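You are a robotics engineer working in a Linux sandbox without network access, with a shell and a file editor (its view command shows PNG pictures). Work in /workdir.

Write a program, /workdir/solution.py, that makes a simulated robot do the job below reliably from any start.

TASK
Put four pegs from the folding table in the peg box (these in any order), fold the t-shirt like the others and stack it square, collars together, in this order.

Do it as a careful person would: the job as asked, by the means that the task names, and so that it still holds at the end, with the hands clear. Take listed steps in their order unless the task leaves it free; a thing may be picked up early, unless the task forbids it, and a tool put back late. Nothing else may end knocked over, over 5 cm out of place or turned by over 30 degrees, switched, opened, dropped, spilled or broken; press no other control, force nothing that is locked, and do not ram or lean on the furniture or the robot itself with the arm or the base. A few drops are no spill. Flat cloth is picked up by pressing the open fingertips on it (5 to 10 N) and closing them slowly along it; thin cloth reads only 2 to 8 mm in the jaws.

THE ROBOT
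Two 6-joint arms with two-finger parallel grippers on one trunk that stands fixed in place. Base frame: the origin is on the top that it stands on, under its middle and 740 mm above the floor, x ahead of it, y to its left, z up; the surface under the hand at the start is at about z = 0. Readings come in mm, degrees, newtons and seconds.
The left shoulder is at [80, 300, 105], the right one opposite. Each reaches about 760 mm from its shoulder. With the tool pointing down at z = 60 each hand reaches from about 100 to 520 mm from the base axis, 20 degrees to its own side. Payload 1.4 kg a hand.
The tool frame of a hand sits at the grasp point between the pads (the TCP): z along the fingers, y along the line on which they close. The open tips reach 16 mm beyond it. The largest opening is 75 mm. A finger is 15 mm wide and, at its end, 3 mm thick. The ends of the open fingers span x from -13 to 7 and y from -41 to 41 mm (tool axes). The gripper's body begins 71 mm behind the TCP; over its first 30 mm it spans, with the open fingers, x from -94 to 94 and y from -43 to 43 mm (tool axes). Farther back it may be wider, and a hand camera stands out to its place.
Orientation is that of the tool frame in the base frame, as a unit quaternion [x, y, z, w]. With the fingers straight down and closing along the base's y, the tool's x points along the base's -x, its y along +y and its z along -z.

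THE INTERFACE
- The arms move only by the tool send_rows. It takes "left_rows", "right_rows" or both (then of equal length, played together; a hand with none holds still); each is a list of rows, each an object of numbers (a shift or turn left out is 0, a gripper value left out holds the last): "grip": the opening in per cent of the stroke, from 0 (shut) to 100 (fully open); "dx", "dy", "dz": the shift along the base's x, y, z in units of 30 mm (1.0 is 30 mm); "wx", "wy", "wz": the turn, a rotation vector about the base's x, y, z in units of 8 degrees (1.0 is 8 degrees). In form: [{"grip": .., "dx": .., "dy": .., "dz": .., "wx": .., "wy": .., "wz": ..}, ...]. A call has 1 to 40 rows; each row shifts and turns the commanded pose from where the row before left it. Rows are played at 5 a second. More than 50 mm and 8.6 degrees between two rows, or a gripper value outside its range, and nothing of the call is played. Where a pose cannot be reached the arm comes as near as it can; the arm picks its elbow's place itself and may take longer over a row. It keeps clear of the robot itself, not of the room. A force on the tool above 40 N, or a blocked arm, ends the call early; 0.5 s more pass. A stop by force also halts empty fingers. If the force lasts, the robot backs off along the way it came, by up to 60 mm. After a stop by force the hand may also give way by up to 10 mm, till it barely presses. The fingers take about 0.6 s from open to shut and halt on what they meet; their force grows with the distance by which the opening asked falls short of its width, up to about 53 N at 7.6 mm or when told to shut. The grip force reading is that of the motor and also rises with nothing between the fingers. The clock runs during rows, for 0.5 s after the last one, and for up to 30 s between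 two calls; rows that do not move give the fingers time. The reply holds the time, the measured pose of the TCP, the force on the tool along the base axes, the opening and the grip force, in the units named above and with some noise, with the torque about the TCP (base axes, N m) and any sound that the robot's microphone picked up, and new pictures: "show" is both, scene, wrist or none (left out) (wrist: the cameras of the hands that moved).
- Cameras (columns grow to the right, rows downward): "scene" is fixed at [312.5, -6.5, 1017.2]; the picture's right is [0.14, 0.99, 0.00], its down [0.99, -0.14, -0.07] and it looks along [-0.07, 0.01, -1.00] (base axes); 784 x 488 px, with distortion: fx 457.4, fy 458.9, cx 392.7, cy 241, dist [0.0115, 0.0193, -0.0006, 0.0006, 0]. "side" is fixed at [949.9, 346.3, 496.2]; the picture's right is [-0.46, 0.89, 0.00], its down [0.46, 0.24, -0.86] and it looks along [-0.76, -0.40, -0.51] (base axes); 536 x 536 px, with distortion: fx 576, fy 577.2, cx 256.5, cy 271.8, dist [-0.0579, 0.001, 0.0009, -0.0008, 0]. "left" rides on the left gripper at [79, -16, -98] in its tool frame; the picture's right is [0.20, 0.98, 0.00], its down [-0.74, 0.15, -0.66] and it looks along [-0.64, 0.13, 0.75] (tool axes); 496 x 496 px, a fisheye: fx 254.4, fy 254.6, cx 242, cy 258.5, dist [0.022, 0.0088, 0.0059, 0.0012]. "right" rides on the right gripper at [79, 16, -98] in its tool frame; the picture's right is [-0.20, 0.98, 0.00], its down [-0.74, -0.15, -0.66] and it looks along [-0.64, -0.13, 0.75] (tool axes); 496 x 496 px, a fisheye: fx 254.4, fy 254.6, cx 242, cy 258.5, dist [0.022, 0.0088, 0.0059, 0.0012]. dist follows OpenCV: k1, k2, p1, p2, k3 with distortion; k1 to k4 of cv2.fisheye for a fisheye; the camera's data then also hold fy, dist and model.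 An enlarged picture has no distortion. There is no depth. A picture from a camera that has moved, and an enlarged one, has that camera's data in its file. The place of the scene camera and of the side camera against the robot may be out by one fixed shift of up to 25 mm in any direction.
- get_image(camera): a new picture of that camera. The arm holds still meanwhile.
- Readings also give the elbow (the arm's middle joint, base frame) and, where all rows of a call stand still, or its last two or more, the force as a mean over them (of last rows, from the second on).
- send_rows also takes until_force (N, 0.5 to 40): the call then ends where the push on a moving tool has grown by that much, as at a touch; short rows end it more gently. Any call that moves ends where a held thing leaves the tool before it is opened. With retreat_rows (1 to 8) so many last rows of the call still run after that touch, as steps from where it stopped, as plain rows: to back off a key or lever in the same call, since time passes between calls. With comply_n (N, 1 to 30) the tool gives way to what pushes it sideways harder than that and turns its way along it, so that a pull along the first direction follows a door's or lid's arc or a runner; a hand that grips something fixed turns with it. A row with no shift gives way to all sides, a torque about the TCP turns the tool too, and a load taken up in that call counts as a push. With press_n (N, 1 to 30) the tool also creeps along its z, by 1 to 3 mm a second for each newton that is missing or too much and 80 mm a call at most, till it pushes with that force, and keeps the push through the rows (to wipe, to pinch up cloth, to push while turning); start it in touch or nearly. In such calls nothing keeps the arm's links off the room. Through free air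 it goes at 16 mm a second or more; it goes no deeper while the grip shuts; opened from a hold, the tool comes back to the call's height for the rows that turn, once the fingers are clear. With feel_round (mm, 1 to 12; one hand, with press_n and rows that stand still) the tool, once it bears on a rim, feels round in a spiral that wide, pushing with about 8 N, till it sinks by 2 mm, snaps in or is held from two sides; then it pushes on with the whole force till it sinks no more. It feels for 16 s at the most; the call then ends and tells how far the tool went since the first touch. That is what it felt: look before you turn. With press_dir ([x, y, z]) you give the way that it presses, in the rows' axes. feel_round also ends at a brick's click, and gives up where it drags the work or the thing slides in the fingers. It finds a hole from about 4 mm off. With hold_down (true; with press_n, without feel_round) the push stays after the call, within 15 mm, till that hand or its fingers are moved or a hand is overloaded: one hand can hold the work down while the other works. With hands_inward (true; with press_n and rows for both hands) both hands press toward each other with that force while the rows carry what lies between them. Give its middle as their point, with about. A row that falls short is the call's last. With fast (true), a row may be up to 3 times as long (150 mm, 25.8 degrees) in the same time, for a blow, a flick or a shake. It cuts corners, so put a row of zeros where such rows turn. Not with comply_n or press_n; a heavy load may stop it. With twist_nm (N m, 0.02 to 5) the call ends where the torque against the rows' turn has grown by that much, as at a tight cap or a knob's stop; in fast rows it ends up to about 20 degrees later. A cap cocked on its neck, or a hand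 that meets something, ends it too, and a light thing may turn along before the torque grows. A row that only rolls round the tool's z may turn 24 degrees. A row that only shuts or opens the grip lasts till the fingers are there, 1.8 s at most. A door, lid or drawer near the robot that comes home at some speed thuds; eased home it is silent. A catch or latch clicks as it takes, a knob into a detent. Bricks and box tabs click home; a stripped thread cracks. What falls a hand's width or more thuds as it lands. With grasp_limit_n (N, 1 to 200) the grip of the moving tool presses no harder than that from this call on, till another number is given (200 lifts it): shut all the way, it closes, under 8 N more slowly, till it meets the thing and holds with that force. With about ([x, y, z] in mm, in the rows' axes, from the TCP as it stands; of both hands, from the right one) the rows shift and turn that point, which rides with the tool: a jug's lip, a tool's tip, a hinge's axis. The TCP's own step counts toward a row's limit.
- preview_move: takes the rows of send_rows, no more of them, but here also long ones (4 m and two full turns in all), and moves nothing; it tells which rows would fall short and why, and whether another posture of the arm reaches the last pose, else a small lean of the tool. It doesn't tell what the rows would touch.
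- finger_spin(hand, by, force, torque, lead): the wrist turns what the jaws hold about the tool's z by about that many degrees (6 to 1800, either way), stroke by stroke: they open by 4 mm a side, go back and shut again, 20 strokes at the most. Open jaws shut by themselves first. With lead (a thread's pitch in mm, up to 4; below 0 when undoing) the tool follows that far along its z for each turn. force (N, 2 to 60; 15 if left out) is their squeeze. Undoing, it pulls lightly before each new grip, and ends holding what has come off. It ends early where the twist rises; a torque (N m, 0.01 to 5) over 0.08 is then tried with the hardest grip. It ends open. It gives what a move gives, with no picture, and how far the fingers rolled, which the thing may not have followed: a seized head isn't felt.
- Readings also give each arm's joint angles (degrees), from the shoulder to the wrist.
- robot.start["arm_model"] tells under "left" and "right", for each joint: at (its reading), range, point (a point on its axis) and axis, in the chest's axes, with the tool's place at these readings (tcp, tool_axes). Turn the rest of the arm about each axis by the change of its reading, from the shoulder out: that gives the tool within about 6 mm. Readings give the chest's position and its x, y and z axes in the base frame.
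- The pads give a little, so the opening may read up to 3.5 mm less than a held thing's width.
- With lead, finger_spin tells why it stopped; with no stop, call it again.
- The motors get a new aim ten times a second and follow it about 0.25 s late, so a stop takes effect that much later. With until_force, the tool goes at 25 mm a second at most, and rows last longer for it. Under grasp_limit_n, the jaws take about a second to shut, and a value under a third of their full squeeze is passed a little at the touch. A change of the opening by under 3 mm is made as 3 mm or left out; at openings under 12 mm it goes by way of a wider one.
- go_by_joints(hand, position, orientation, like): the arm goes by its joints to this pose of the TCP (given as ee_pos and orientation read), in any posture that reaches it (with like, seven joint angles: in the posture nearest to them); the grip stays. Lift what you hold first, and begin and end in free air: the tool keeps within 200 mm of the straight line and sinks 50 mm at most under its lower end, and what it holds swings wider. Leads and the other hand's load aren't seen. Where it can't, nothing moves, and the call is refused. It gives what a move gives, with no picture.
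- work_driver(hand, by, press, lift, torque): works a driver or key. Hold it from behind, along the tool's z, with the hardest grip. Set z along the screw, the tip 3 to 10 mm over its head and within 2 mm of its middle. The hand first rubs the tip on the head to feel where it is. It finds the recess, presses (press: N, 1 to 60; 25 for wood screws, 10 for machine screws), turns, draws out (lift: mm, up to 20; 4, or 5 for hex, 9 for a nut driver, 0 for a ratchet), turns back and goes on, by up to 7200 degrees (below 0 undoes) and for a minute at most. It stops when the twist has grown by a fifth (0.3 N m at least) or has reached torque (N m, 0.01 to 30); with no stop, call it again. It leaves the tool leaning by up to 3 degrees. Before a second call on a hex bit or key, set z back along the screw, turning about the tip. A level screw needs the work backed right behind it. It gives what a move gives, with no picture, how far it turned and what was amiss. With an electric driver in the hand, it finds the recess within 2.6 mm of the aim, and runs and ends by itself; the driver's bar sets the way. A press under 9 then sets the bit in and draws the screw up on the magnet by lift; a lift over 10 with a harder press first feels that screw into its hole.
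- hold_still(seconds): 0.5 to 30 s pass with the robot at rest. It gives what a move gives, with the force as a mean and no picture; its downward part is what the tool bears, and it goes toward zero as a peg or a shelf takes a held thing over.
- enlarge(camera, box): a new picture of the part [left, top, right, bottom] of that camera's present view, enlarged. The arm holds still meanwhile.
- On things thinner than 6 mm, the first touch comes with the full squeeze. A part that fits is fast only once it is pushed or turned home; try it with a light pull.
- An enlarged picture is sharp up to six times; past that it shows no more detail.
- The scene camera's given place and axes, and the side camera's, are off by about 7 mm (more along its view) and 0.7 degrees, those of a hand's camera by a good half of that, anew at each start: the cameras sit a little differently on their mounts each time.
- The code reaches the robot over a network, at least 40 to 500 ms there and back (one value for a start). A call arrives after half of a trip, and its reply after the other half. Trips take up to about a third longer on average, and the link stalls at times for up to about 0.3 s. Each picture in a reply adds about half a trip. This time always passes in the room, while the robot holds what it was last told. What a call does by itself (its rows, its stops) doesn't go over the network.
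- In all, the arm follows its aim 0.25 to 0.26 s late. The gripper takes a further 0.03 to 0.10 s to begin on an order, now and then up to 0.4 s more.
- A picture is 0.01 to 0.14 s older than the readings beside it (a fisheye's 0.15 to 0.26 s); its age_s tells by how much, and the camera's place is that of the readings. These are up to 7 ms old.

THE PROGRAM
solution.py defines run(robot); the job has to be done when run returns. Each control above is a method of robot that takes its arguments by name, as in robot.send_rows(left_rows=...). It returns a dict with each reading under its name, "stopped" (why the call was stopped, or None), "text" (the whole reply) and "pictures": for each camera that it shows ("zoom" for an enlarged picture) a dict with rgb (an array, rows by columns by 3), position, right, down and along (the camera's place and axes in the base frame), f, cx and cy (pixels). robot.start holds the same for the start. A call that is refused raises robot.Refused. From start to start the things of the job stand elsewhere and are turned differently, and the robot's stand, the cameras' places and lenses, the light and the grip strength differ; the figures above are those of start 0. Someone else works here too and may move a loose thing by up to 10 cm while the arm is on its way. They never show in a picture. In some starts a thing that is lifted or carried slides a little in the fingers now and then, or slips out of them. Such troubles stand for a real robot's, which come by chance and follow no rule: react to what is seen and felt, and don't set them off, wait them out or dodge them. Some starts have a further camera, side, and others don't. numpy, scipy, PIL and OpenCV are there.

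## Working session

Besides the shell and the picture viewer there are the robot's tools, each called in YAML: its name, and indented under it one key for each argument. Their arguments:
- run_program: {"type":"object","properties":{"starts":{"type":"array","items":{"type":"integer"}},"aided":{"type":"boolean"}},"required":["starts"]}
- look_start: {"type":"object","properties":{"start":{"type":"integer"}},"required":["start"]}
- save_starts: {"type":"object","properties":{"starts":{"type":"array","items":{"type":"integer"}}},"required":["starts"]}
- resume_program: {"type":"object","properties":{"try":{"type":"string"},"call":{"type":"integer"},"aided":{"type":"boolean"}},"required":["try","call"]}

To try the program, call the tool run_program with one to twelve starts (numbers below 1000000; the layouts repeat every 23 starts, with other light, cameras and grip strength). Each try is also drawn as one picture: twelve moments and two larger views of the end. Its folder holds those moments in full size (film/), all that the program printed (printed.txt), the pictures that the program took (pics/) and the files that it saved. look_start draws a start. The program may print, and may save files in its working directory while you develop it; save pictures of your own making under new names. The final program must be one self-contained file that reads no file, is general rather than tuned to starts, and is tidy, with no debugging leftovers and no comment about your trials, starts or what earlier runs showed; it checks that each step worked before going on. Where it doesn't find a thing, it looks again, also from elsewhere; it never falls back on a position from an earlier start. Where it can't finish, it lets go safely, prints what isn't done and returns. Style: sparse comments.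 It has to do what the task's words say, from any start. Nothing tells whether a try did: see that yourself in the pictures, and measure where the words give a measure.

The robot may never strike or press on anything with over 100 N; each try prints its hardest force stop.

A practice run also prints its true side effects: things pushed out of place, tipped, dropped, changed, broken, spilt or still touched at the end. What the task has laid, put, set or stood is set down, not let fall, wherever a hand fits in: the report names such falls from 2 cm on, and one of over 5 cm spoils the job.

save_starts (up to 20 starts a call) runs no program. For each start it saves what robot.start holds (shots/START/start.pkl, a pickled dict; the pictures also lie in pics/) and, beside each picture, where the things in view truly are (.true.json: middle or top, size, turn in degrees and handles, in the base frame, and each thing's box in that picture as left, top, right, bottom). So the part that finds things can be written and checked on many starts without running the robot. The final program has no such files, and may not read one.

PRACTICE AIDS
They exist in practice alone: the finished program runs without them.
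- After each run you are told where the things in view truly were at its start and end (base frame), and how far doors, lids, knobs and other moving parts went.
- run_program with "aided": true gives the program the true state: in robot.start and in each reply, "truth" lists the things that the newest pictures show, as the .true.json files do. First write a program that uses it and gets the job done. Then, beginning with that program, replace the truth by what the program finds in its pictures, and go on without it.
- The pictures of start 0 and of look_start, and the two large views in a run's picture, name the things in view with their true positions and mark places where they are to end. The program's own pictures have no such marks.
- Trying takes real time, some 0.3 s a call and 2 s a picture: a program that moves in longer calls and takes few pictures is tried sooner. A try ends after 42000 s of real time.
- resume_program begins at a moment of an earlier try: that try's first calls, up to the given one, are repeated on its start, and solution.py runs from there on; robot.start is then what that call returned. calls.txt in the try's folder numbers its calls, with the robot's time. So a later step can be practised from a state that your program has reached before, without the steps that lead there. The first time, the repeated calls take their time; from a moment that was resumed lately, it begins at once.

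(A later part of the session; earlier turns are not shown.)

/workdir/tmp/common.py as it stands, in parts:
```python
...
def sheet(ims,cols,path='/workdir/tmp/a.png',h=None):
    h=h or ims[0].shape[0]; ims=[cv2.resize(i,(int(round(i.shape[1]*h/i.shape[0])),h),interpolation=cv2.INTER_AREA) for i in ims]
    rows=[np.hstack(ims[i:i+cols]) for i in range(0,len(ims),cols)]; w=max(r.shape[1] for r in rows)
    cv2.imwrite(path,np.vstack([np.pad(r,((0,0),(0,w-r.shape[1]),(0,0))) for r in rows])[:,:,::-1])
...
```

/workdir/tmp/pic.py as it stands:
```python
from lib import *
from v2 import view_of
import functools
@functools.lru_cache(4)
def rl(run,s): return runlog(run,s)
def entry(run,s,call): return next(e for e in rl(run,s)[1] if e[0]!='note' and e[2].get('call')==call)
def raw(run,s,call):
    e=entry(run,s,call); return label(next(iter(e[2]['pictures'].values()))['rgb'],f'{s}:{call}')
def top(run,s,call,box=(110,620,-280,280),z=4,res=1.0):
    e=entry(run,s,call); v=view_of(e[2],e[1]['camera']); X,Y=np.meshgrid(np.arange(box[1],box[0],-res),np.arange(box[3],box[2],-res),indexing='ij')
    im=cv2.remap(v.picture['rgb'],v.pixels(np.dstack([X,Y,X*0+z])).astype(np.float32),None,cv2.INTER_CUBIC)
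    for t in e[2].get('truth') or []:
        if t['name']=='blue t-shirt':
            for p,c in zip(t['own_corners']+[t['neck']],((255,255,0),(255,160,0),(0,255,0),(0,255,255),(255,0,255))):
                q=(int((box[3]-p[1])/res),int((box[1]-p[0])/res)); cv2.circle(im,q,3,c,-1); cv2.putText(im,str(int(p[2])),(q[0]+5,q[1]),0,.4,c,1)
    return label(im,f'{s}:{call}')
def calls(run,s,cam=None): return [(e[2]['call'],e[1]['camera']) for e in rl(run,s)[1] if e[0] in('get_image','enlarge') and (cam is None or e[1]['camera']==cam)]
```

```bash
cd /workdir; cat src/h_fold.py src/i_pile.py
```

```text
class Folder(Cloth):
    """Folds the spread shirt like those on the pile: both sides in, then the collar over onto the hem."""

    def __init__(self, bench):
        super().__init__(bench)
        self.size = np.array(bench.pile[2:]) + (3, 4)
        self.patience = 2

    def expect(self, excess, what):
        """Gives up a fold that is beyond a limit; after a few such, only one that is far beyond it."""
        note('expect', what, excess)  # dev
        if excess > (0 if self.patience > 0 else 15):
            self.patience -= 1
            raise Spoilt(what)

    def insist(self, step):
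        """Repeats a step for as long as its pinch comes up empty and the shirt stays as it was."""
        for _ in range(3):
            with contextlib.suppress(Missed):
                return step()
        raise Spoilt('the cloth could not be pinched')

    def turn_over(self, options, line, insides, thickness, sweep):
        """Carries a flap across a fold line, given as a frame that heads the way the flap goes."""
        def creep(hand, w):
            return (JAW / 2 - 2) * closing_way(w, insides[hand])

        def arc(hand, w):
            s, u = line.of(w[:2] + creep(hand, w))
            path = [waypoint(line(s * math.cos(a) - thickness * a / math.pi, u),
                             w[2] + (14 - 0.62 * s) * math.sin(a) + (thickness + 4) * a / math.pi, w[3], w[4:])
                    for a in np.radians((30, 65, 100, 135, 160, 180))]
            end = self.rig.arms[hand].within(path[-1])
            return path[:-1] + [raised(end, thickness + 4 + tip_drop(end, 26))]

        paths = self.choose(options, arc)
        if paths is None:
            self.miss('the flap is out of reach')
        self.pinch(paths, {h: creep(h, path[1]) for h, path in paths.items()})
        self.carry({h: path[2:] for h, path in paths.items()}, [130, 190, 190, 190, 150, 90], rest=1)
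        note('turned', {h: self.rig.pos(h) - p[-1][:3] for h, p in paths.items()})  # dev
        self.let_go(paths, dict.fromkeys(paths, sweep * line.axes[0]), 20 + sweep)

    def fold_side(self, mask, hem, hand, offsets):
        """Folds a side in along the line that lies so far from the middle at the hem and at the sleeve."""
        side, rim = SIDE[hand], outline(mask)
        s, u = hem.of(rim).T * [[1], [side]]
        sleeve = rim[np.argmax(np.where(s > 240, u - 0.15 * np.abs(s - 345), -999))]
        into, inset = inward(mask, sleeve), 17 + 4 * self.misses
        corner = hem(s[(u > 90) & (u < 125)].min() + 17, side * (np.percentile(u[(s < 110) & (u > 120)], 70) - inset))
        ends = hem([(20, side * offsets[0]), (345, side * offsets[1])])
        line = Frame(ends[0], heading(ends[1] - ends[0]) - 90 * side)
        options = {hand: self.pinches(hand, sleeve + (inset + 2) * into, line.head, 0.6),
                   OTHER[hand]: self.pinches(OTHER[hand], corner, line.head, 0.6)}
        self.turn_over(options, line, {hand: into, OTHER[hand]: way(hem.head - 45 * side)}, 6, 9)

    def fold_sides(self):
        half = self.size[1] / 2
        offsets = half + np.array([-11.0, 2.0])
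        mask, hem = self.spread()
        pattern = hem.of(outline(mask))[::3]
        self.insist(lambda: self.fold_side(mask, hem, 'left', offsets))

        def second():
            mask = self.see()
            fit = register(mask, hem, pattern[(pattern[:, 0] > 40) & (pattern[:, 1] < 50)])
            off = edges(mask, fit, (110, 170, 230, 290, 350))[0] - half - (-6, -3, -1, 0, -2)
            note('left folded', fit, off)  # dev
            self.expect(max(np.abs(off).max() - 20, fit.of(GRID[mask])[:, 1].max() - half - 24), 'the left side is not folded straight')
            self.fold_side(mask, fit, 'right', offsets - 0.6 * np.clip([off[:2].mean(), off[2:].mean()], -14, 14))

        self.insist(second)
        return hem.head

    def end_pinches(self, mask, frame, turn, inset, offset, height=0.0):
        """Pinches for both corners of the far end of a strip or a packet."""
        s, u = frame.of(outline(mask)).T
        middle, options = np.mean(np.percentile(u[s > s.max() - 130], (3, 97))), {}
        for hand in HANDS:
            across = middle + offset * SIDE[hand]
            end = s[np.abs(u - across - 8 * SIDE[hand]) < 6].max(initial=s.max() - 50)
            options[hand] = self.pinches(hand, frame(end - inset - 4 * self.misses, across), frame.head + turn * SIDE[hand], 1.2, height)
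        return options

    def fold_collar(self, head):
        mask = self.see()
        centre, yaw, long, _ = measure_packet(mask)
        head += wrap(yaw - head, 180)
        strip = Frame(centre + long / 2 * way(head), head)
        left, right = edges(mask, strip, (-320, -260, -200, -140, -80))
        note('strip', strip, long, left, right)  # dev
        self.expect(max(np.abs(left - right - self.size[1])[2:].max() - 22, np.ptp(strip.of(GRID[mask])[:, 1]) - self.size[1] - 32,
                        abs(long - SHIRT_LENGTH + 6) - 35), 'the sides are not folded straight')
        line = Frame(strip(-self.size[0] - 19, 0), head + 180)
        self.turn_over(self.end_pinches(mask, strip, 45, 14, 72), line, {h: way(head - 135 * SIDE[h]) for h in HANDS}, 12, 25)
        return head

    def untidiness(self, packet):
        return max(np.abs(packet.size - self.size).max() - 20, packet.bulge - 15, 100 * (0.88 - packet.fill))

    def fold(self):
        """Returns the folded shirt's mask and the heading of its fold."""
        head = self.fold_sides()
        head = self.insist(lambda: self.fold_collar(head))
        mask = self.see(8.0)
        self.expect(self.untidiness(Packet(mask, head)) - 10, 'the collar is not folded over straight')
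        return mask, head


def spin(deg):
    return np.exp(1j * np.radians(deg))


def level(z):
    """Complex numbers as points of the table."""
    return np.stack([np.real(z), np.imag(z)], -1)


def fingertip(arm, p, yaw, lean):
    """The waypoint that has the shut fingertips skim the table at p; a far-reaching arm is soft and has to bear down."""
    w = waypoint(p, 0, yaw, lean)
    w[:3] = at(p - 14 * attitude(w)[:2, 2], np.interp(arm.span(p), (300, 480, 660), (4, 0, -15)) + tip_drop(w, 0))
    return w


class Pile:
    """The pile of folded shirts, which a fingertip pushes into reach of both hands and back. Its frame heads for the fold."""

    def __init__(self, bench):
        self.bench, self.rig = bench, bench.rig
        centre, collar, self.length, self.width = bench.pile
        self.home = self.rest = self.frame = Frame(centre, wrap(collar + 180))
        self.top, self.bias = PILE_TOP, np.zeros(3)
        self.note_cloth(np.zeros(GRID.shape[:2], bool))
        self.sides, self.slants, self.turns, self.lengths, backs, asides = np.array(list(self.strokes())).T
        self.contacts = spin(self.sides) * (1j * asides - backs)

    def strokes(self):
        """Pushes on a side that move the pile along an arc: the slanted force's lever sets the bend."""
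        for side, slant, bend, length in itertools.product((0, 90, 180, 270), (0, -9, 9), (0, -0.15, 0.15, -0.3, 0.3), (25, 55, 95, 145)):
            back = (self.width if side % 180 else self.length) / 2 - 1
            aside = -(math.radians(bend) * 72 ** 2 + back * way(slant)[1]) / way(slant)[0]
            if abs(aside) < 62 and abs(bend) * length < 30:
                yield side, slant, bend * length, length, back, aside

    def note_cloth(self, mask):
        self.cloth, self.free = mask, depth_in(self.bench.table & ~mask)
        self.space = depth_in((self.bench.table | np.roll(self.bench.table, 22, 0)) & ~mask)

    def mask(self, view):
        table = self.bench.table
        mask = pile_mask(view, table)[0]
        if mask.sum() * CELL ** 2 > 1.15 * self.length * self.width:
            mask = largest(mask & (sample(table, view.place[:2] + (GRID - view.place[:2]) / (1 - PILE_TOP / view.place[2])) > 0.5))
        if self.top == PILE_TOP:
            return mask
        blue = shirt_mask(view, table, PILE_TOP + 4)
        return blue | mask if (grown(blue, 6) & mask).any() and (mask & ~grown(blue, 60)).sum() < 50 else blue

    def locate(self, before=None):
        """Measures where the pile lies, given where it is expected and where it was."""
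        loaded, known = self.top > PILE_TOP, [self.frame, before or self.frame]
        spots = [known[0].origin, known[1].origin, self.home.origin]
        view = self.bench.look()
        for radius in (150, 200, 170, 220, 170, 220, 0):
            mask = self.mask(view) if view else None
            if view and mask.sum() > 6000 and (grown(mask, 6) & ~view.plan(PILE_TOP)[1]).sum() < 60:
                centre, yaw, length, width = measure_packet(mask)
                note('pile at', centre, yaw, length, width, self.frame)  # dev
                if dist((length, width), (self.length, self.width)) < (60 if loaded else 18):
                    guess = min(known, key=lambda frame: dist(frame.origin, centre)).head
                    head = guess + wrap(yaw - guess, 90 if loaded else 180) - self.bias[2]
                    self.frame = Frame(Frame(centre, head)(-self.bias[:2]), head)
                    self.bench.pile = self.frame.origin, head + 180, self.length, self.width
                    return
            if radius:
                spots = [GRID[mask].mean(0)] + spots if view and mask.sum() > 2500 else spots
                view = self.rig.peek(spots[0], radius)
                spots = spots[1:] + spots[:1]
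        raise Failed('the pile was lost from sight')

    def load(self):
        """Notes how the outline has changed with the shirt on top."""
        frame, self.top = self.frame, PILE_TOP + 22
        self.note_cloth(np.zeros_like(self.cloth))
        self.locate()
        self.frame, self.bias = frame, np.r_[frame.of(self.frame.origin), self.frame.head - frame.head]

    def room(self, centre, head):
        """How far the pile stays off the table's edge and the cloth, at poses with complex centres."""
        ring = along(rectangle(np.zeros(2), 0, self.length, self.width)[[0, 1, 2, 3, 0]], 55) @ (1, 1j)
        return sample(self.space, level(centre[..., None] + spin(head)[..., None] * ring)).min(-1)

    def pushed(self, centre, head, share=1.0):
        """The poses to which a share of each stroke leads."""
        turns = share * self.turns
        return centre + share * self.lengths * spin(head + self.sides + self.slants + turns / 2), head + turns

    def strain(self, centre, head):
        """How far each stroke's contact lies beyond what each arm reaches with ease."""
        tip, ahead = centre + spin(head) * self.contacts, spin(head + self.sides)
        reaches = (735, 720, 690, 660, 620, 580, 470, 380) if self.top == PILE_TOP else (735, 715, 680, 635, 570, 490, 420, 360)
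        strains = []
        for arm in self.rig.arms.values():
            out = tip - complex(*arm.base)
            reach = np.interp(np.abs(np.angle(ahead / out, deg=True)), (60, 75, 90, 105, 120, 135, 150, 180), reaches)
            strains.append(np.max([np.abs(out) - reach, 200 - np.abs(out), 230 - np.abs(tip), -5 * (62 + arm.side * np.angle(out, deg=True)),
                                   2 * (70 - arm.off_fence(level(tip - 60 * ahead)))], 0))
        return np.array(strains)

    def plan(self, excesses):
        """The strokes that begin the best series of pushes to a pose where no excess is left, the best first."""
        centre, head, spent = np.array([[complex(*self.frame.origin)]]), np.array([[self.frame.head]]), np.zeros((1, 1))
        first = np.arange(len(self.sides))[None]
        ratings = np.full(first.size, np.inf)

        def lack(*pose):
            return 1.5 * np.maximum(np.array(excesses(*pose)) + 14, 0).sum(0)

        idle = lack(centre, head).item()
        for _ in range(6):
            end = self.pushed(centre, head)
            strain = np.maximum(self.strain(centre, head), self.strain(*end)).min(0)
            landing = sample(self.free, level(centre + spin(head) * (self.contacts - 36 * spin(self.sides))))
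            spent = spent + 10 + 0.02 * self.lengths + 0.08 * (np.abs(self.turns) + np.abs(self.slants)) + np.interp(strain, (-30, 0, 30, 300), (0, 4, 60, 9000))
            spent = spent + 3 * np.maximum(10 - np.minimum(self.room(*end), self.room(*self.pushed(centre, head, 0.5))), 0) + np.maximum(15 - landing, 0)
            spent = spent + 0.0015 * self.lengths ** 2 * (end[0].real > 640)
            total = (spent + lack(*end)).ravel()
            first = np.broadcast_to(first, spent.shape).ravel()
            np.minimum.at(ratings, first, total)
            order = np.argsort(total)[:6000]
            cells = np.c_[level(end[0].ravel()[order]) // 22, end[1].ravel()[order] // 9]
            kept = order[np.sort(np.unique(cells, axis=0, return_index=True)[1])[:150]]
            centre, head, spent, first = (values.ravel()[kept, None] for values in (*end, spent, first))
        note('plan', np.sort(ratings)[:3])  # dev
        return [stroke for stroke in np.argsort(ratings)[:25] if ratings[stroke] < idle + 8]

    def clearance(self, hand, w, frame):
        """How far the gripper stays off the table, the cloth on it and the pile."""
        points = self.rig.arms[hand].shell(raised(w, tip_drop(w, 0)))
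        beside = (np.abs(frame.of(points[:, :2])) - (self.length / 2 - 6, self.width / 2 - 6)).max(1)
        return min((points[:, 2] - 2 - 20 * sample(self.cloth, points)).min(), np.maximum(beside, points[:, 2] - self.top - 3).min())

    def pushers(self, hand, contacts, frames):
        """(cost, hand, path) of the ways to lead the fingertips through contacts, which head the way of the push."""
        arm = self.rig.arms[hand]
        for ahead, roll in itertools.product((8, 22, 35), range(-120, 121, 30)):
            path = []
            for contact in contacts:
                az = arm.radial(contact.origin)
                ways = (fingertip(arm, contact.origin, az + roll, ahead * contact.axes[0] + extra * way(az)) for extra in sorted(range(-30, 70, 5), key=abs))
                path += itertools.islice((w for w in ways if arm.margin(w) > 3.5), 1)
            room = min(self.clearance(hand, *pair) for pair in zip(path, frames)) if len(path) == len(contacts) else -99
            if room > -2:
                lean = max(math.hypot(*w[4:]) for w in path)
                yield 0.5 * lean + 14 * (ahead < 20) - 3 * min(room, 10) + 0.02 * abs(roll) + 3 * max(0, 8 - arm.room(arm.sweep(path))), hand, path

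    def land(self, hand, w):
        """Brings the fingertips down to the table, where they meet only the bottom shirt; returns whether they got there."""
        rig = self.rig
        rig.move({hand: [raised(w, 50), w]}, speed=[170, 80], rest=1)
        for _ in range(3):
            height = rig.pos(hand)[2] - tip_drop(w, 0)
            note('floor', height)  # dev
            if height < 6:
                break
            rig.move({hand: rig.here(hand, rig.aim[hand][2] - min(height - 2, 8))}, speed=40, rest=1)
        return height < 10

    def push(self, stroke):
        """Makes a stroke with a fingertip on the bottom shirt; returns whether an arm can."""
        rig, start = self.rig, (complex(*self.frame.origin), self.frame.head)
        shares, gaps = np.array([(0, 0, 0.33, 0.67, 1, 1), (36, 10, 0, 0, 0, 20)])
        slips = 0.012 * self.slants[stroke] * self.lengths[stroke] * shares
        frames = [Frame(level(centres[stroke]), heads[stroke]) for centres, heads in (self.pushed(*start, share) for share in shares)]
        contacts = [Frame(f(level(self.contacts[stroke] + offset * spin(self.sides[stroke]))), f.head + self.sides[stroke])
                    for f, offset in zip(frames, 1j * slips - gaps)]
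        able = [hand for hand, strain in zip(HANDS, self.strain(*start)[:, stroke]) if strain < 40]
        for _, hand, path in sorted((o for h in able for o in self.pushers(h, contacts, frames)), key=lambda o: o[0])[:6:2]:
            if rig.can_follow({hand: [raised(path[0], 110)] + path}):
                note('push', hand, self.sides[stroke], self.slants[stroke], self.turns[stroke], self.lengths[stroke], self.frame, frames[-1], path[1], path[-2])  # dev
                rig.park([OTHER[hand]])
                rig.travel({hand: raised(path[0], 110)}, opening=0)
                if self.land(hand, path[0]) and (
                        rig.move({hand: path[1:-1]}, speed=[70, 100, 100, 100], rest=1)
                        or rig.move({hand: [rig.here(hand, rig.pos(hand)[2] + 5), raised(path[-2], path[-2][2] + 7)]}, speed=70, rest=1)):
                    self.frame = frames[-1]
                note('pushed', rig.pos(hand) - rig.aim[hand][:3], rig.pos(hand)[2] - tip_drop(path[-2], 0))  # dev
                back = rig.here(hand, shift=path[-1][:2] - path[-2][:2])
                rig.move({hand: [raised(back, back[2] + 15), raised(back, 150)]}, speed=[100, 230])
                return True
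        return False

    def slide(self, excesses):
        """Pushes the pile till none of the excesses of its pose is above zero. Returns the largest that is left."""
        for pushes in itertools.count():
            before = self.frame
            left = np.max(excesses(np.array([complex(*before.origin)]), np.array([before.head])))
            note('left', left)  # dev
            if left < 2.5 * max(0, pushes - 3) or pushes == 12 or not any(map(self.push, self.plan(excesses))):
                return left
            self.locate(before)

    def slide_to(self, goal):
        return self.slide(lambda centre, head: [np.abs(centre - complex(*goal.origin)) - 20, 2 * (np.abs(head - goal.head) - 11)])

    def lies_at(self, goal):
        return dist(self.frame.origin, goal.origin) < 40 and abs(self.frame.head - goal.head) < 22

    def go_home(self):
        if self.frame is not self.home:
            self.locate()
            self.slide_to(self.home)
        if not self.lies_at(self.home):
            raise Failed('the pile is not back in its place')

    def out_of_line(self, packet, centre, head):
        """By how much a pose of the pile keeps both hands from drawing a packet, given by its frame, straight onto it."""
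        bearing = np.angle(centre - complex(*packet.origin), deg=True)
        excesses = [17 - self.room(centre, head), 4 * (np.abs(bearing - packet.head) - 11), 4 * (np.abs(bearing - head) - 11)]
        folds = [centre + spin(head) * complex(self.length / 2 - 15, 70 * SIDE[hand]) - complex(*arm.base) for hand, arm in self.rig.arms.items()]
        return excesses + [np.abs(fold) - 620 for fold in folds]
```

```bash
cd /workdir; for s in 92 93 95 96 98 99 100 105 106 110 112 113; do echo "== $s"; grep -E "^(packet|on pile|inspect|expect|SPOILT|spoilt|FAILED|END|CHECKPOINT|laid|left)" runs/019_start$s/log.txt | cut -c1-150 | tr '\n' ';' | sed 's/CHECKPOINT/CP/g'; echo; done
```

```text
== 92
CP heap 178 1249;CP spread 234 4444;left folded [[143.4, -8.0], -3.71] [3.2, -3.5, -7.7, -8.8, -4.9];expect the left side is not folded straight -11.24;CP strip 250 5004;expect the sides are not folded straight -12.47;packet [[193.8, -19.0], -0.62] [246.1, 196.1] 5.25 0.9 [-0.9, 4.2, -3.8];expect the collar is not folded over straight -9.31;CP packet 262 5359;packet [[193.8, -19.0], -0.62] [246.1, 196.1] 5.25 0.9 [-0.9, 4.2, -3.8];left 194.96;left 156.22;left 89.02;left 7.32;left 0.09;CP slid 291 5573;packet [[193.8, -19.1], -0.6] [246.2, 196.1] 5.24 0.9 [-0.8, 4.2, -3.8];laid {'left': [-4.7, -0.4, 2.0], 'right': [-3.6, 1.8, -3.5]};packet [[451.1, 28.5], 1.14] [242.8, 195.8] 6.73 0.94 [1.0, -1.7, 0.7];on pile [-0.1, 0.3] -1.28 -2.63 12.4;expect the t-shirt does not lie square on the pile -8.63;CP stacked 308 6236;left 301.48;left 161.07;left 68.44;left -10.52;CP final 333 6586;packet [[445.4, 352.8], -4.28] [242.1, 197.1] 6.15 0.95 [1.8, -1.4, -0.3];inspect -3.34 13.43;END 6685.37;
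== 93
CP heap 117 995;spoilt a pinch came up empty;CP spread 185 4210;left folded [[113.9, 4.5], 1.95] [-4.3, -3.1, -3.2, -2.2, 5.4];expect the left side is not folded straight -14.6;CP strip 201 4732;expect the sides are not folded straight 5.39;SPOILT Spoilt('the sides are not folded straight');CP spread 274 6635;left folded [[139.9, 4.9], -3.13] [3.1, -0.3, 0.7, 1.2, 2.3];expect the left side is not folded straight -16.93;CP strip 293 7444;expect the sides are not folded straight -11.03;packet [[187.0, 1.8], 0.16] [247.9, 201.9] 8.97 0.92 [-1.9, 3.2, -1.7];expect the collar is not folded over straight -8.58;CP packet 308 7920;packet [[187.0, 1.8], 0.16] [247.9, 201.9] 8.97 0.92 [-1.9, 3.2, -1.7];left 294.34;left 191.41;left 76.94;left -0.03;CP slid 342 8190;packet [[187.0, 1.8], 0.12] [247.9, 201.9] 8.98 0.92 [-2.0, 3.2, -1.7];laid {'left': [-10.3, -1.4, 2.6], 'right': [-3.4, 6.0, 1.9]};packet [[459.9, 23.6], -5.03] [210.6, 203.5] 10.24 0.94 [-5.6, 1.7, 4.1];on pile [2.0, -1.8] 0.94 -4.15 13.21;expect the t-shirt does not lie square on the pile -10.15;CP stacked 364 8643;left 338.47;left 232.11;left 267.82;left 320.01;left 324.64;left 328.04;left 329.88;left 330.24;left 293.6;left 293.39;left 297.02;left 307.56;left 300.08;FAILED putting the pile back Traceback (most recent call last):;END 10462.51;
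== 95
left 30.0;left -1.1;CP heap 143 1586;CP spread 215 5185;left folded [[160.3, -1.6], -0.16] [-5.8, -0.7, 1.5, 6.7, 14.8];expect the left side is not folded straight -5.16;CP strip 231 5568;expect the sides are not folded straight -4.85;packet [[230.2, -19.2], 3.24] [227.9, 187.2] 6.27 0.96 [-2.1, 1.3, 1.0];expect the collar is not folded over straight -17.97;CP packet 244 5994;packet [[230.2, -19.2], 3.24] [227.9, 187.2] 6.27 0.96 [-2.1, 1.3, 1.0];left 241.18;left 178.91;left 147.13;left 131.72;left 79.42;left 59.93;left 0.92;CP slid 304 6402;packet [[230.3, -19.1], 3.3] [228.1, 187.2] 6.23 0.96 [-1.9, 1.2, 0.9];laid {'left': [-6.5, -2.2, -0.8], 'right': [-1.2, 3.7, 1.6]};packet [[475.8, -28.4], -0.74] [222.4, 193.7] 7.12 0.93 [-3.7, -2.3, 6.3];on pile [-3.0, 8.8] -4.35 -5.07 22.07;expect the t-shirt does not lie square on the pile -3.93;CP stacked 320 6901;left 334.7;left 189.77;left 91.51;left 61.2;left 32.32;left -6.44;CP final 371 7822;packet [[356.3, 320.2], -22.03] [219.9, 188.5] 14.89 0.94 [-13.1, -3.2, 12.5];inspect -0.11 23.39;END 7986.01;
== 96
CP heap 107 1027;CP spread 153 3811;left folded [[122.1, 12.4], -6.49] [-1.9, -6.1, -7.5, -6.3, -4.8];expect the left side is not folded straight -12.54;CP strip 170 4365;expect the sides are not folded straight -11.98;packet [[190.1, 1.2], -14.32] [224.2, 179.7] 2.4 0.94 [0.5, 2.4, -2.8];expect the collar is not folded over straight -16.2;CP packet 181 4748;packet [[190.1, 1.2], -14.32] [224.2, 179.7] 2.4 0.94 [0.5, 2.4, -2.8];left 334.16;left 263.68;left 291.78;left 251.68;left 205.83;left 191.11;left 248.1;left 161.6;left 154.17;left -8.3;CP slid 247 5259;packet [[190.1, 1.2], -14.33] [224.2, 179.7] 2.4 0.94 [0.4, 2.4, -2.8];laid {'left': [-11.2, -7.7, 3.2], 'right': [0.0, 3.8, 8.3]};packet [[432.4, -68.7], -14.78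] [214.0, 177.0] 5.33 0.94 [0.1, -3.0, 3.0];on pile [0.7, 1.9] -0.3 -6.43 3.37;expect the t-shirt does not lie square on the pile -12.43;CP stacked 263 5869;left 230.38;left 153.73;left 97.74;left 64.79;left 34.43;left -10.12;CP final 302 6453;packet [[671.4, -125.7], -107.85] [212.3, 181.9] 10.65 0.95 [0.6, -1.0, 0.6];inspect -4.35 9.57;END 6543.33;
== 98
left 55.0;left 36.03;left -15.28;CP heap 121 1116;CP spread 184 4470;left folded [[134.7, 7.0], -7.26] [-0.3, -3.1, -5.0, -6.3, -3.2];expect the left side is not folded straight -13.67;CP strip 202 4972;expect the sides are not folded straight -7.57;packet [[206.1, -4.0], -5.44] [201.8, 177.4] 4.35 0.92 [1.2, 3.5, -4.6];expect the collar is not folded over straight -8.23;CP packet 216 5345;packet [[206.1, -4.0], -5.44] [201.8, 177.4] 4.35 0.92 [1.2, 3.5, -4.6];left 214.68;left 125.38;left 89.96;left -17.18;CP slid 239 5493;packet [[205.9, -4.0], -5.48] [201.8, 177.3] 4.23 0.93 [1.1, 3.5, -4.5];laid {'left': [-6.0, -3.6, 3.3], 'right': [-7.4, 2.1, 1.7]};packet [[447.1, -0.6], 1.01] [213.4, 174.0] 7.02 0.94 [0.4, 1.3, -1.9];on pile [-19.0, -3.3] 4.04 -5.96 28.99;expect the t-shirt does not lie square on the pile 2.99;SPOILT Spoilt('the t-shirt does not lie square on the pile');left 319.03;left 225.47;left 104.49;left 73.65;left 138.84;left 90.92;left 36.53;left -0.19;FAILED t-shirt , in g;left 59.68;left 10.18;left -5.6;END 8052.67;
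== 99
CP heap 116 933;CP spread 161 4018;left folded [[139.0, 19.1], -1.82] [-2.4, -5.5, -7.6, -8.7, -5.0];expect the left side is not folded straight -11.3;CP strip 179 4553;expect the sides are not folded straight -14.38;packet [[206.5, 13.5], -0.62] [232.5, 182.9] 4.97 0.95 [-0.1, 1.1, -1.0];expect the collar is not folded over straight -16.53;CP packet 192 4950;packet [[206.5, 13.5], -0.62] [232.5, 182.9] 4.97 0.95 [-0.1, 1.1, -1.0];left 214.36;left 192.95;left 146.39;left 131.43;left 9.9;left 25.49;left -4.13;CP slid 259 5460;packet [[206.8, 13.5], -0.68] [232.0, 182.8] 4.42 0.95 [-0.1, 1.1, -1.0];laid {'left': [-5.8, -2.0, 7.5], 'right': [-3.2, 3.2, 1.8]};packet [[467.3, 17.1], 7.55] [219.2, 185.5] 5.95 0.96 [2.1, -2.8, 0.9];on pile [5.0, -4.8] 2.59 -7.82 11.38;expect the t-shirt does not lie square on the pile -13.82;CP stacked 275 5972;left 407.32;left 265.23;left 127.06;left 74.53;left 2.82;CP final 314 6503;packet [[445.1, 439.8], -0.3] [215.7, 190.1] 7.06 0.94 [1.4, -3.1, 1.7];inspect -5.52 14.2;END 6632.13;
== 100
CP heap 104 927;CP spread 193 5321;left folded [[133.3, 6.8], -2.06] [-4.6, -7.5, -9.3, -6.1, -4.0];expect the left side is not folded straight -10.7;CP strip 210 5748;expect the sides are not folded straight -11.42;packet [[206.9, -4.3], -2.3] [228.5, 190.6] 7.45 0.95 [3.2, -2.7, -0.3];expect the collar is not folded over straight -16.61;CP packet 222 6179;packet [[206.9, -4.3], -2.3] [228.5, 190.6] 7.45 0.95 [3.2, -2.7, -0.3];left 398.04;left 339.1;left 307.74;left 297.43;left 231.36;left 231.82;left 230.98;left 142.13;left -21.64;CP slid 289 6688;packet [[206.9, -4.3], -2.31] [228.4, 190.6] 7.45 0.95 [3.2, -2.7, -0.3];laid {'left': [-9.7, -2.0, 6.5], 'right': [-5.3, 1.2, 0.1]};packet [[493.7, -32.7], -8.51] [202.9, 188.3] 9.65 0.95 [3.0, -5.6, 2.2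];on pile [2.7, -2.0] -2.29 0.41 15.22;expect the t-shirt does not lie square on the pile -5.59;CP stacked 305 7433;left 203.78;left 169.31;left 167.7;left 183.26;left 120.43;left 119.97;left 114.1;left 118.09;left 118.08;left 117.9;left 109.19;left 109.45;left 109.39;FAILED putting the pile back Traceback (most recent call last):;END 9554.99;
== 105
left 30.0;left -13.71;CP heap 190 1251;CP spread 234 4255;left folded [[138.2, 16.3], -6.06] [19.8, 18.5, 19.5, 14.3, 12.4];expect the left side is not folded straight -0.22;CP strip 251 4771;expect the sides are not folded straight -17.22;packet [[206.5, 20.1], -3.86] [232.8, 199.2] 4.93 0.92 [-2.9, 5.3, -3.4];expect the collar is not folded over straight -13.57;CP packet 263 5142;packet [[206.5, 20.1], -3.86] [232.8, 199.2] 4.93 0.92 [-2.9, 5.3, -3.4];left 213.44;left 112.32;left 73.89;left -16.24;CP slid 286 5347;packet [[207.5, 11.7], -13.96] [233.4, 194.0] 5.56 0.92 [-2.3, 2.7, -1.3];laid {'left': [-2.2, -1.2, -0.9], 'right': [-3.7, 2.2, -0.9]};packet [[500.5, 24.9], 9.21] [214.1, 199.7] 4.24 0.94 [-3.4, -0.6, 3.2];on pile [4.6, -6.1] 2.61 -5.9 18.13;expect the t-shirt does not lie square on the pile -7.87;CP stacked 302 5899;left 241.42;left 98.74;left 202.71;left 128.76;left 48.47;left 89.8;left 90.11;left 130.39;left 42.71;left 140.02;left 54.83;left 79.22;left 8.38;CP final 393 8131;packet [[397.9, 240.2], -15.26] [209.3, 203.7] 5.74 0.94 [-2.1, -0.2, 1.6];inspect -3.38 20.91;END 8364.89;
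== 106
CP heap 106 1132;CP spread 152 4172;SPOILT Spoilt('the cloth could not be pinched');CP spread 178 5081;left folded [[117.0, 51.5], -11.6] [13.0, 9.9, 7.0, 4.7, 5.5];expect the left side is not folded straight 6.75;SPOILT Spoilt('the left side is not folded straight');CP spread 251 7515;left folded [[131.3, 12.2], -0.55] [-3.4, -5.8, -7.2, -7.7, -3.1];expect the left side is not folded straight -12.32;CP strip 267 8184;expect the sides are not folded straight -14.08;packet [[190.9, 6.0], 0.63] [232.5, 196.0] 4.03 0.94 [-0.4, 2.6, -2.2];expect the collar is not folded over straight -16.04;CP packet 282 8490;packet [[190.9, 6.0], 0.63] [232.5, 196.0] 4.03 0.94 [-0.4, 2.6, -2.2];left 220.78;left 167.62;left 74.17;left 14.59;left -0.07;CP slid 314 8772;packet [[190.9, 6.1], 0.58] [232.4, 196.0] 4.1 0.94 [-0.5, 2.6, -2.2];laid {'left': [-4.6, -4.5, 3.1], 'right': [-1.8, 7.4, 1.7]};packet [[459.7, 39.5], -2.38] [198.8, 196.4] 3.63 0.94 [1.1, -3.0, 2.1];on pile [5.7, -2.8] 0.69 7.35 19.1;expect the t-shirt does not lie square on the pile 1.35;SPOILT Spoilt('the t-shirt does not lie square on the pile');left 402.82;left 282.64;left 167.17;left 111.74;left 20.0;left 14.66;left -6.6;FAILED t-shirt , in g;left -6.47;END 9989.7;
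== 110
CP heap 119 1127;CP spread 164 4458;left folded [[127.4, 13.2], -5.22] [-0.1, 0.4, 0.8, 3.2, 8.7];expect the left side is not folded straight -11.31;CP strip 180 5033;expect the sides are not folded straight -14.53;packet [[198.0, 4.3], -1.59] [228.1, 196.4] 7.35 0.95 [-0.5, 0.3, 0.2];expect the collar is not folded over straight -17.43;CP packet 194 5410;packet [[198.0, 4.3], -1.59] [228.1, 196.4] 7.35 0.95 [-0.5, 0.3, 0.2];left 252.36;left 188.73;left 170.83;left 129.62;left 50.22;left 1.55;CP slid 231 5750;packet [[198.0, 4.3], -1.56] [228.1, 196.4] 7.34 0.95 [-0.5, 0.3, 0.1];laid {'left': [-3.1, -0.8, 2.2], 'right': [-1.4, 3.6, 3.9]};packet [[437.4, 5.8], -0.41] [223.2, 205.9] 7.54 0.94 [0.4, -6.5, 6.2];on pile [-5.8, -2.8] 2.34 -3.57 17.5;expect the t-shirt does not lie square on the pile -8.5;CP stacked 247 6340;left 371.61;left 227.93;left 90.88;left 43.36;left -5.55;CP final 280 6914;packet [[318.3, 364.1], 4.71] [225.2, 207.6] 13.98 0.93 [-2.2, -3.5, 6.5];inspect -1.02 16.89;END 7102.17;
== 112
CP heap 106 1052;CP spread 172 4344;left folded [[126.9, 18.8], -0.93] [-2.8, -4.8, -7.8, -5.8, -0.9];expect the left side is not folded straight -12.2;CP strip 193 4928;expect the sides are not folded straight -16.47;packet [[186.0, 13.4], 0.97] [223.3, 198.0] 4.18 0.93 [0.8, 2.7, -3.3];expect the collar is not folded over straight -15.15;CP packet 206 5350;packet [[186.0, 13.4], 0.97] [223.3, 198.0] 4.18 0.93 [0.8, 2.7, -3.3];left 250.04;left 208.39;left 117.04;left 44.86;left -9.98;CP slid 247 5694;packet [[186.0, 13.4], 0.99] [223.3, 197.9] 4.21 0.93 [0.8, 2.7, -3.3];laid {'left': [-4.1, -5.9, 3.8], 'right': [-4.0, -0.4, -0.9]};packet [[427.5, 12.0], 4.56] [234.1, 196.1] 4.97 0.94 [0.1, 1.1, -1.2];on pile [-13.1, -3.8] 1.77 -5.6 22.56;expect the t-shirt does not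 lie square on the pile -3.44;CP stacked 264 6351;left 348.26;left 190.52;left 190.03;left 194.57;left 199.28;left 286.02;left 255.41;left 254.58;left 253.79;left 254.21;left 254.76;left 254.02;left 250.83;FAILED putting the pile back Traceback (most recent call last):;END 9088.37;
== 113
left 30.0;left -2.1;CP heap 147 1577;CP spread 196 4563;left folded [[173.2, 7.8], -8.3] [1.3, -3.5, -3.9, -3.9, 0.9];expect the left side is not folded straight -16.1;CP strip 213 5069;expect the sides are not folded straight -6.14;packet [[247.7, -14.7], -6.19] [224.0, 210.7] 5.39 0.93 [-1.8, 0.7, 0.9];expect the collar is not folded over straight -6.56;CP packet 227 5459;packet [[247.7, -14.7], -6.19] [224.0, 210.7] 5.39 0.93 [-1.8, 0.7, 0.9];left 215.48;left 132.3;left 97.05;left -2.34;CP slid 253 5656;packet [[247.7, -14.7], -6.1] [223.8, 210.7] 5.43 0.93 [-1.6, 0.6, 0.8];laid {'left': [-4.4, 1.2, 1.7], 'right': [-5.5, 2.4, 0.8]};packet [[489.8, -12.4], -7.13] [231.1, 210.7] 2.42 0.93 [-1.2, -1.7, 2.6];on pile [-7.5, 3.7] -3.45 3.37 24.14;expect the t-shirt does not lie square on the pile -1.86;CP stacked 269 6306;left 278.56;left 147.67;left 166.49;left 129.77;left 54.52;left 86.09;left 42.44;left 2.65;CP final 337 7626;packet [[470.9, 265.5], 15.36] [228.2, 206.7] 4.79 0.91 [-2.9, 0.1, 0.8];inspect -0.61 29.24;FAILED t-shirt Traceback (most recent call last):;END 7783.69;
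```

```bash
cd /workdir/tmp; cat cp.py; cat > v19a.py <<'E'
from cp import *
import sys
ims=[]
for s in map(int,sys.argv[1:]):
    L=rl('019',s)[1]; row=[]
    for e in L:
        if e[0]=='note' and e[1][0]=='TRUTH' and e[1][1] in('packet','on pile','final'):
            k=e[1][2]; T=e[1][3]; c=[t[1] for t in T if t[0].startswith('blue')][0]
            print(s,e[1][1],k,[(t[0][:10],np.round(t[1]).astype(int).tolist(),t[2]) for t in T])
            ks=[q for q,cam in calls('019',s) if q<=k]
            kk=ks[-1]
            row.append(top('019',s,kk,(c[0]-165,c[0]+165,c[1]-165,c[1]+165),c[2]+4,1.1))
            if e[1][1]=='on pile':
                sd=[q for q,cam in calls('019',s) if q<=k and cam=='side']
                row.append(raw('019',s,sd[-1]) if sd else row[0]*0)
    ims+=row[:5]+[row[0]*0]*(5-len(row))
sheet(ims,5)
E
python3 v19a.py 92 93 95 96
```

```text
from pic import *
def cps(run,s): return {e[1]['tag']:e[1] for e in rl(run,s)[1] if e[0]=='state'}
def after(run,s,call,n=1): return [c for c,cam in calls(run,s) if c>call][:n]
92 packet 262 [('blue t-shi', [211, -23, 14], None)]
92 on pile 306 [('blue t-shi', [463, 28, 54], None), ('folded yel', [464, 29, 31], 91.0), ('folded red', [440, 29, 10], 89.0)]
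92 final 333 [('blue t-shi', [457, 348, 54], None), ('folded yel', [458, 349, 31], 86.0), ('folded red', [435, 354, 10], 84.0)]
93 packet 308 [('blue t-shi', [204, 2, 12], None), ('folded yel', [358, 371, 31], 69.0), ('folded red', [352, 378, 10], 66.0)]
93 on pile 360 [('blue t-shi', [462, 25, 45], None), ('folded yel', [544, 26, 31], 80.0), ('folded red', [518, 34, 10], 77.0)]
95 packet 244 [('blue t-shi', [243, -20, 15], None), ('folded yel', [371, 346, 31], 85.0), ('folded red', [362, 361, 10], 82.0)]
95 on pile 318 [('blue t-shi', [484, -28, 55], None), ('folded yel', [479, -40, 31], 93.0), ('folded red', [464, -38, 10], 91.0)]
95 final 371 [('blue t-shi', [363, 311, 55], None), ('folded yel', [355, 301, 31], 73.0), ('folded red', [345, 309, 10], 71.0)]
96 packet 181 [('blue t-shi', [203, 0, 16], None)]
96 on pile 261 [('blue t-shi', [441, -67, 56], None), ('folded yel', [469, -79, 31], 77.0), ('folded red', [432, -63, 10], 71.0)]
96 final 302 [('blue t-shi', [669, -131, 56], None), ('folded yel', [656, -159, 31], -16.0), ('folded red', [669, -123, 10], -19.0)]
```

View /workdir/tmp/a.png

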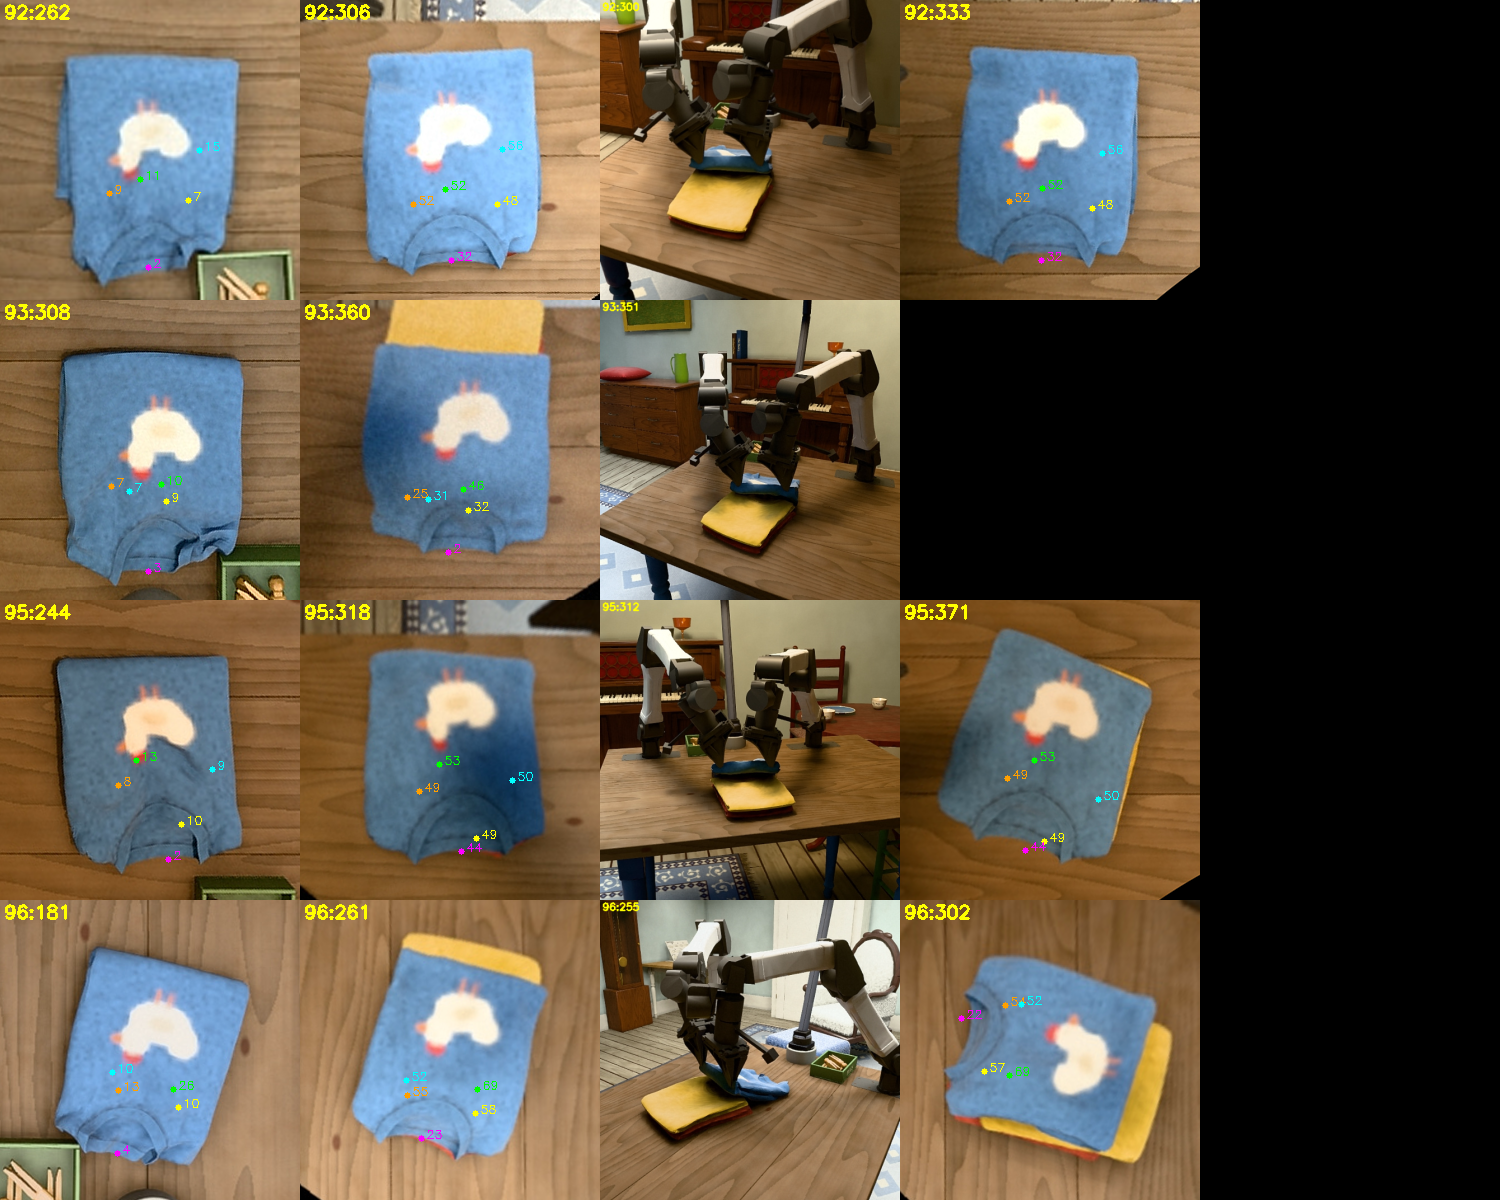

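```bash
cd /workdir/tmp; python3 v19a.py 98 99 100 105; cp a.png a1.png;  python3 v19a.py 106 110 112 113; for s in 92 93 95 96 98 99 100 105 106 110 112 113; do echo $s $(grep -B3 "CHECKPOINT slid" ../runs/019_start$s/log.txt | grep "TRUTH pile" | tail -1); done
```

```text
98 packet 216 [('blue t-shi', [213, -6, 18], None), ('folded yel', [392, 299, 31], 98.0), ('folded red', [378, 299, 10], 95.0)]
98 on pile 253 [('blue t-shi', [459, -2, 50], None), ('folded yel', [553, 1, 31], 86.0), ('folded red', [517, 7, 10], 82.0)]
99 packet 192 [('blue t-shi', [221, 9, 15], None), ('folded yel', [416, 447, 31], 90.0), ('folded red', [405, 455, 10], 88.0)]
99 on pile 273 [('blue t-shi', [473, 13, 55], None), ('folded yel', [491, 27, 31], 99.0), ('folded red', [452, 23, 10], 91.0)]
99 final 314 [('blue t-shi', [448, 435, 55], None), ('folded yel', [468, 447, 31], 91.0), ('folded red', [432, 454, 10], 83.0)]
100 packet 222 [('blue t-shi', [222, -2, 14], None)]
100 on pile 303 [('blue t-shi', [497, -35, 43], None), ('folded yel', [594, -32, 31], 90.0), ('folded red', [566, -23, 10], 86.0)]
105 packet 263 [('blue t-shi', [224, 14, 14], None), ('folded yel', [368, 307, 31], 90.0), ('folded red', [358, 316, 10], 88.0)]
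105 on pile 300 [('blue t-shi', [511, 25, 53], None), ('folded yel', [541, 42, 31], 101.0), ('folded red', [505, 33, 10], 96.0)]
105 final 393 [('blue t-shi', [404, 234, 53], None), ('folded yel', [440, 238, 31], 77.0), ('folded red', [409, 250, 10], 74.0)]
106 packet 282 [('blue t-shi', [211, 4, 13], None), ('folded yel', [387, 453, 31], 106.0), ('folded red', [374, 452, 10], 104.0)]
106 on pile 329 [('blue t-shi', [463, 36, 51], None), ('folded yel', [515, 49, 31], 85.0), ('folded red', [485, 55, 10], 81.0)]
110 packet 194 [('blue t-shi', [210, 1, 15], None), ('folded yel', [314, 374, 31], 92.0), ('folded red', [302, 381, 10], 90.0)]
110 on pile 245 [('blue t-shi', [450, 3, 53], None), ('folded yel', [455, 8, 31], 86.0), ('folded red', [433, 16, 10], 83.0)]
110 final 280 [('blue t-shi', [326, 360, 53], None), ('folded yel', [331, 366, 31], 92.0), ('folded red', [309, 367, 10], 89.0)]
112 packet 206 [('blue t-shi', [192, 11, 14], None), ('folded yel', [363, 375, 31], 79.0), ('folded red', [355, 389, 10], 77.0)]
112 on pile 262 [('blue t-shi', [439, 11, 44], None), ('folded yel', [525, 24, 31], 97.0), ('folded red', [486, 25, 10], 93.0)]
113 packet 227 [('blue t-shi', [256, -12, 15], None)]
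113 on pile 267 [('blue t-shi', [500, -16, 52], None), ('folded yel', [549, -17, 31], 85.0), ('folded red', [513, -8, 10], 80.0)]
113 final 337 [('blue t-shi', [481, 264, 51], None), ('folded yel', [527, 283, 31], 108.0), ('folded red', [490, 267, 10], 104.0)]
92 TRUTH pile [[451.1, 28.2], 2.42] []
93 TRUTH pile [[458.0, 25.6], -5.97] [['y', [458.0, 26.0, 31.0], -7.0], ['r', [451.0, 37.0, 10.0], -9.0]]
95 TRUTH pile [[479.3, -37.0], 3.61] []
96 TRUTH pile [[431.2, -70.4], -14.48] []
98 TRUTH pile [[466.3, 1.7], -3.03] []
99 TRUTH pile [[462.0, 21.4], 4.96] []
100 TRUTH pile [[491.2, -30.4], -6.22] []
105 TRUTH pile [[495.2, 30.4], 6.6] []
106 TRUTH pile [[454.1, 42.6], -3.06] []
110 TRUTH pile [[443.3, 8.4], -2.75] []
112 TRUTH pile [[440.4, 16.5], 2.79] [['y', [437.0, 12.0, 31.0], 1.0], ['r', [430.0, 22.0, 10.0], -2.0]]
113 TRUTH pile [[497.0, -16.6], -3.68] []
```

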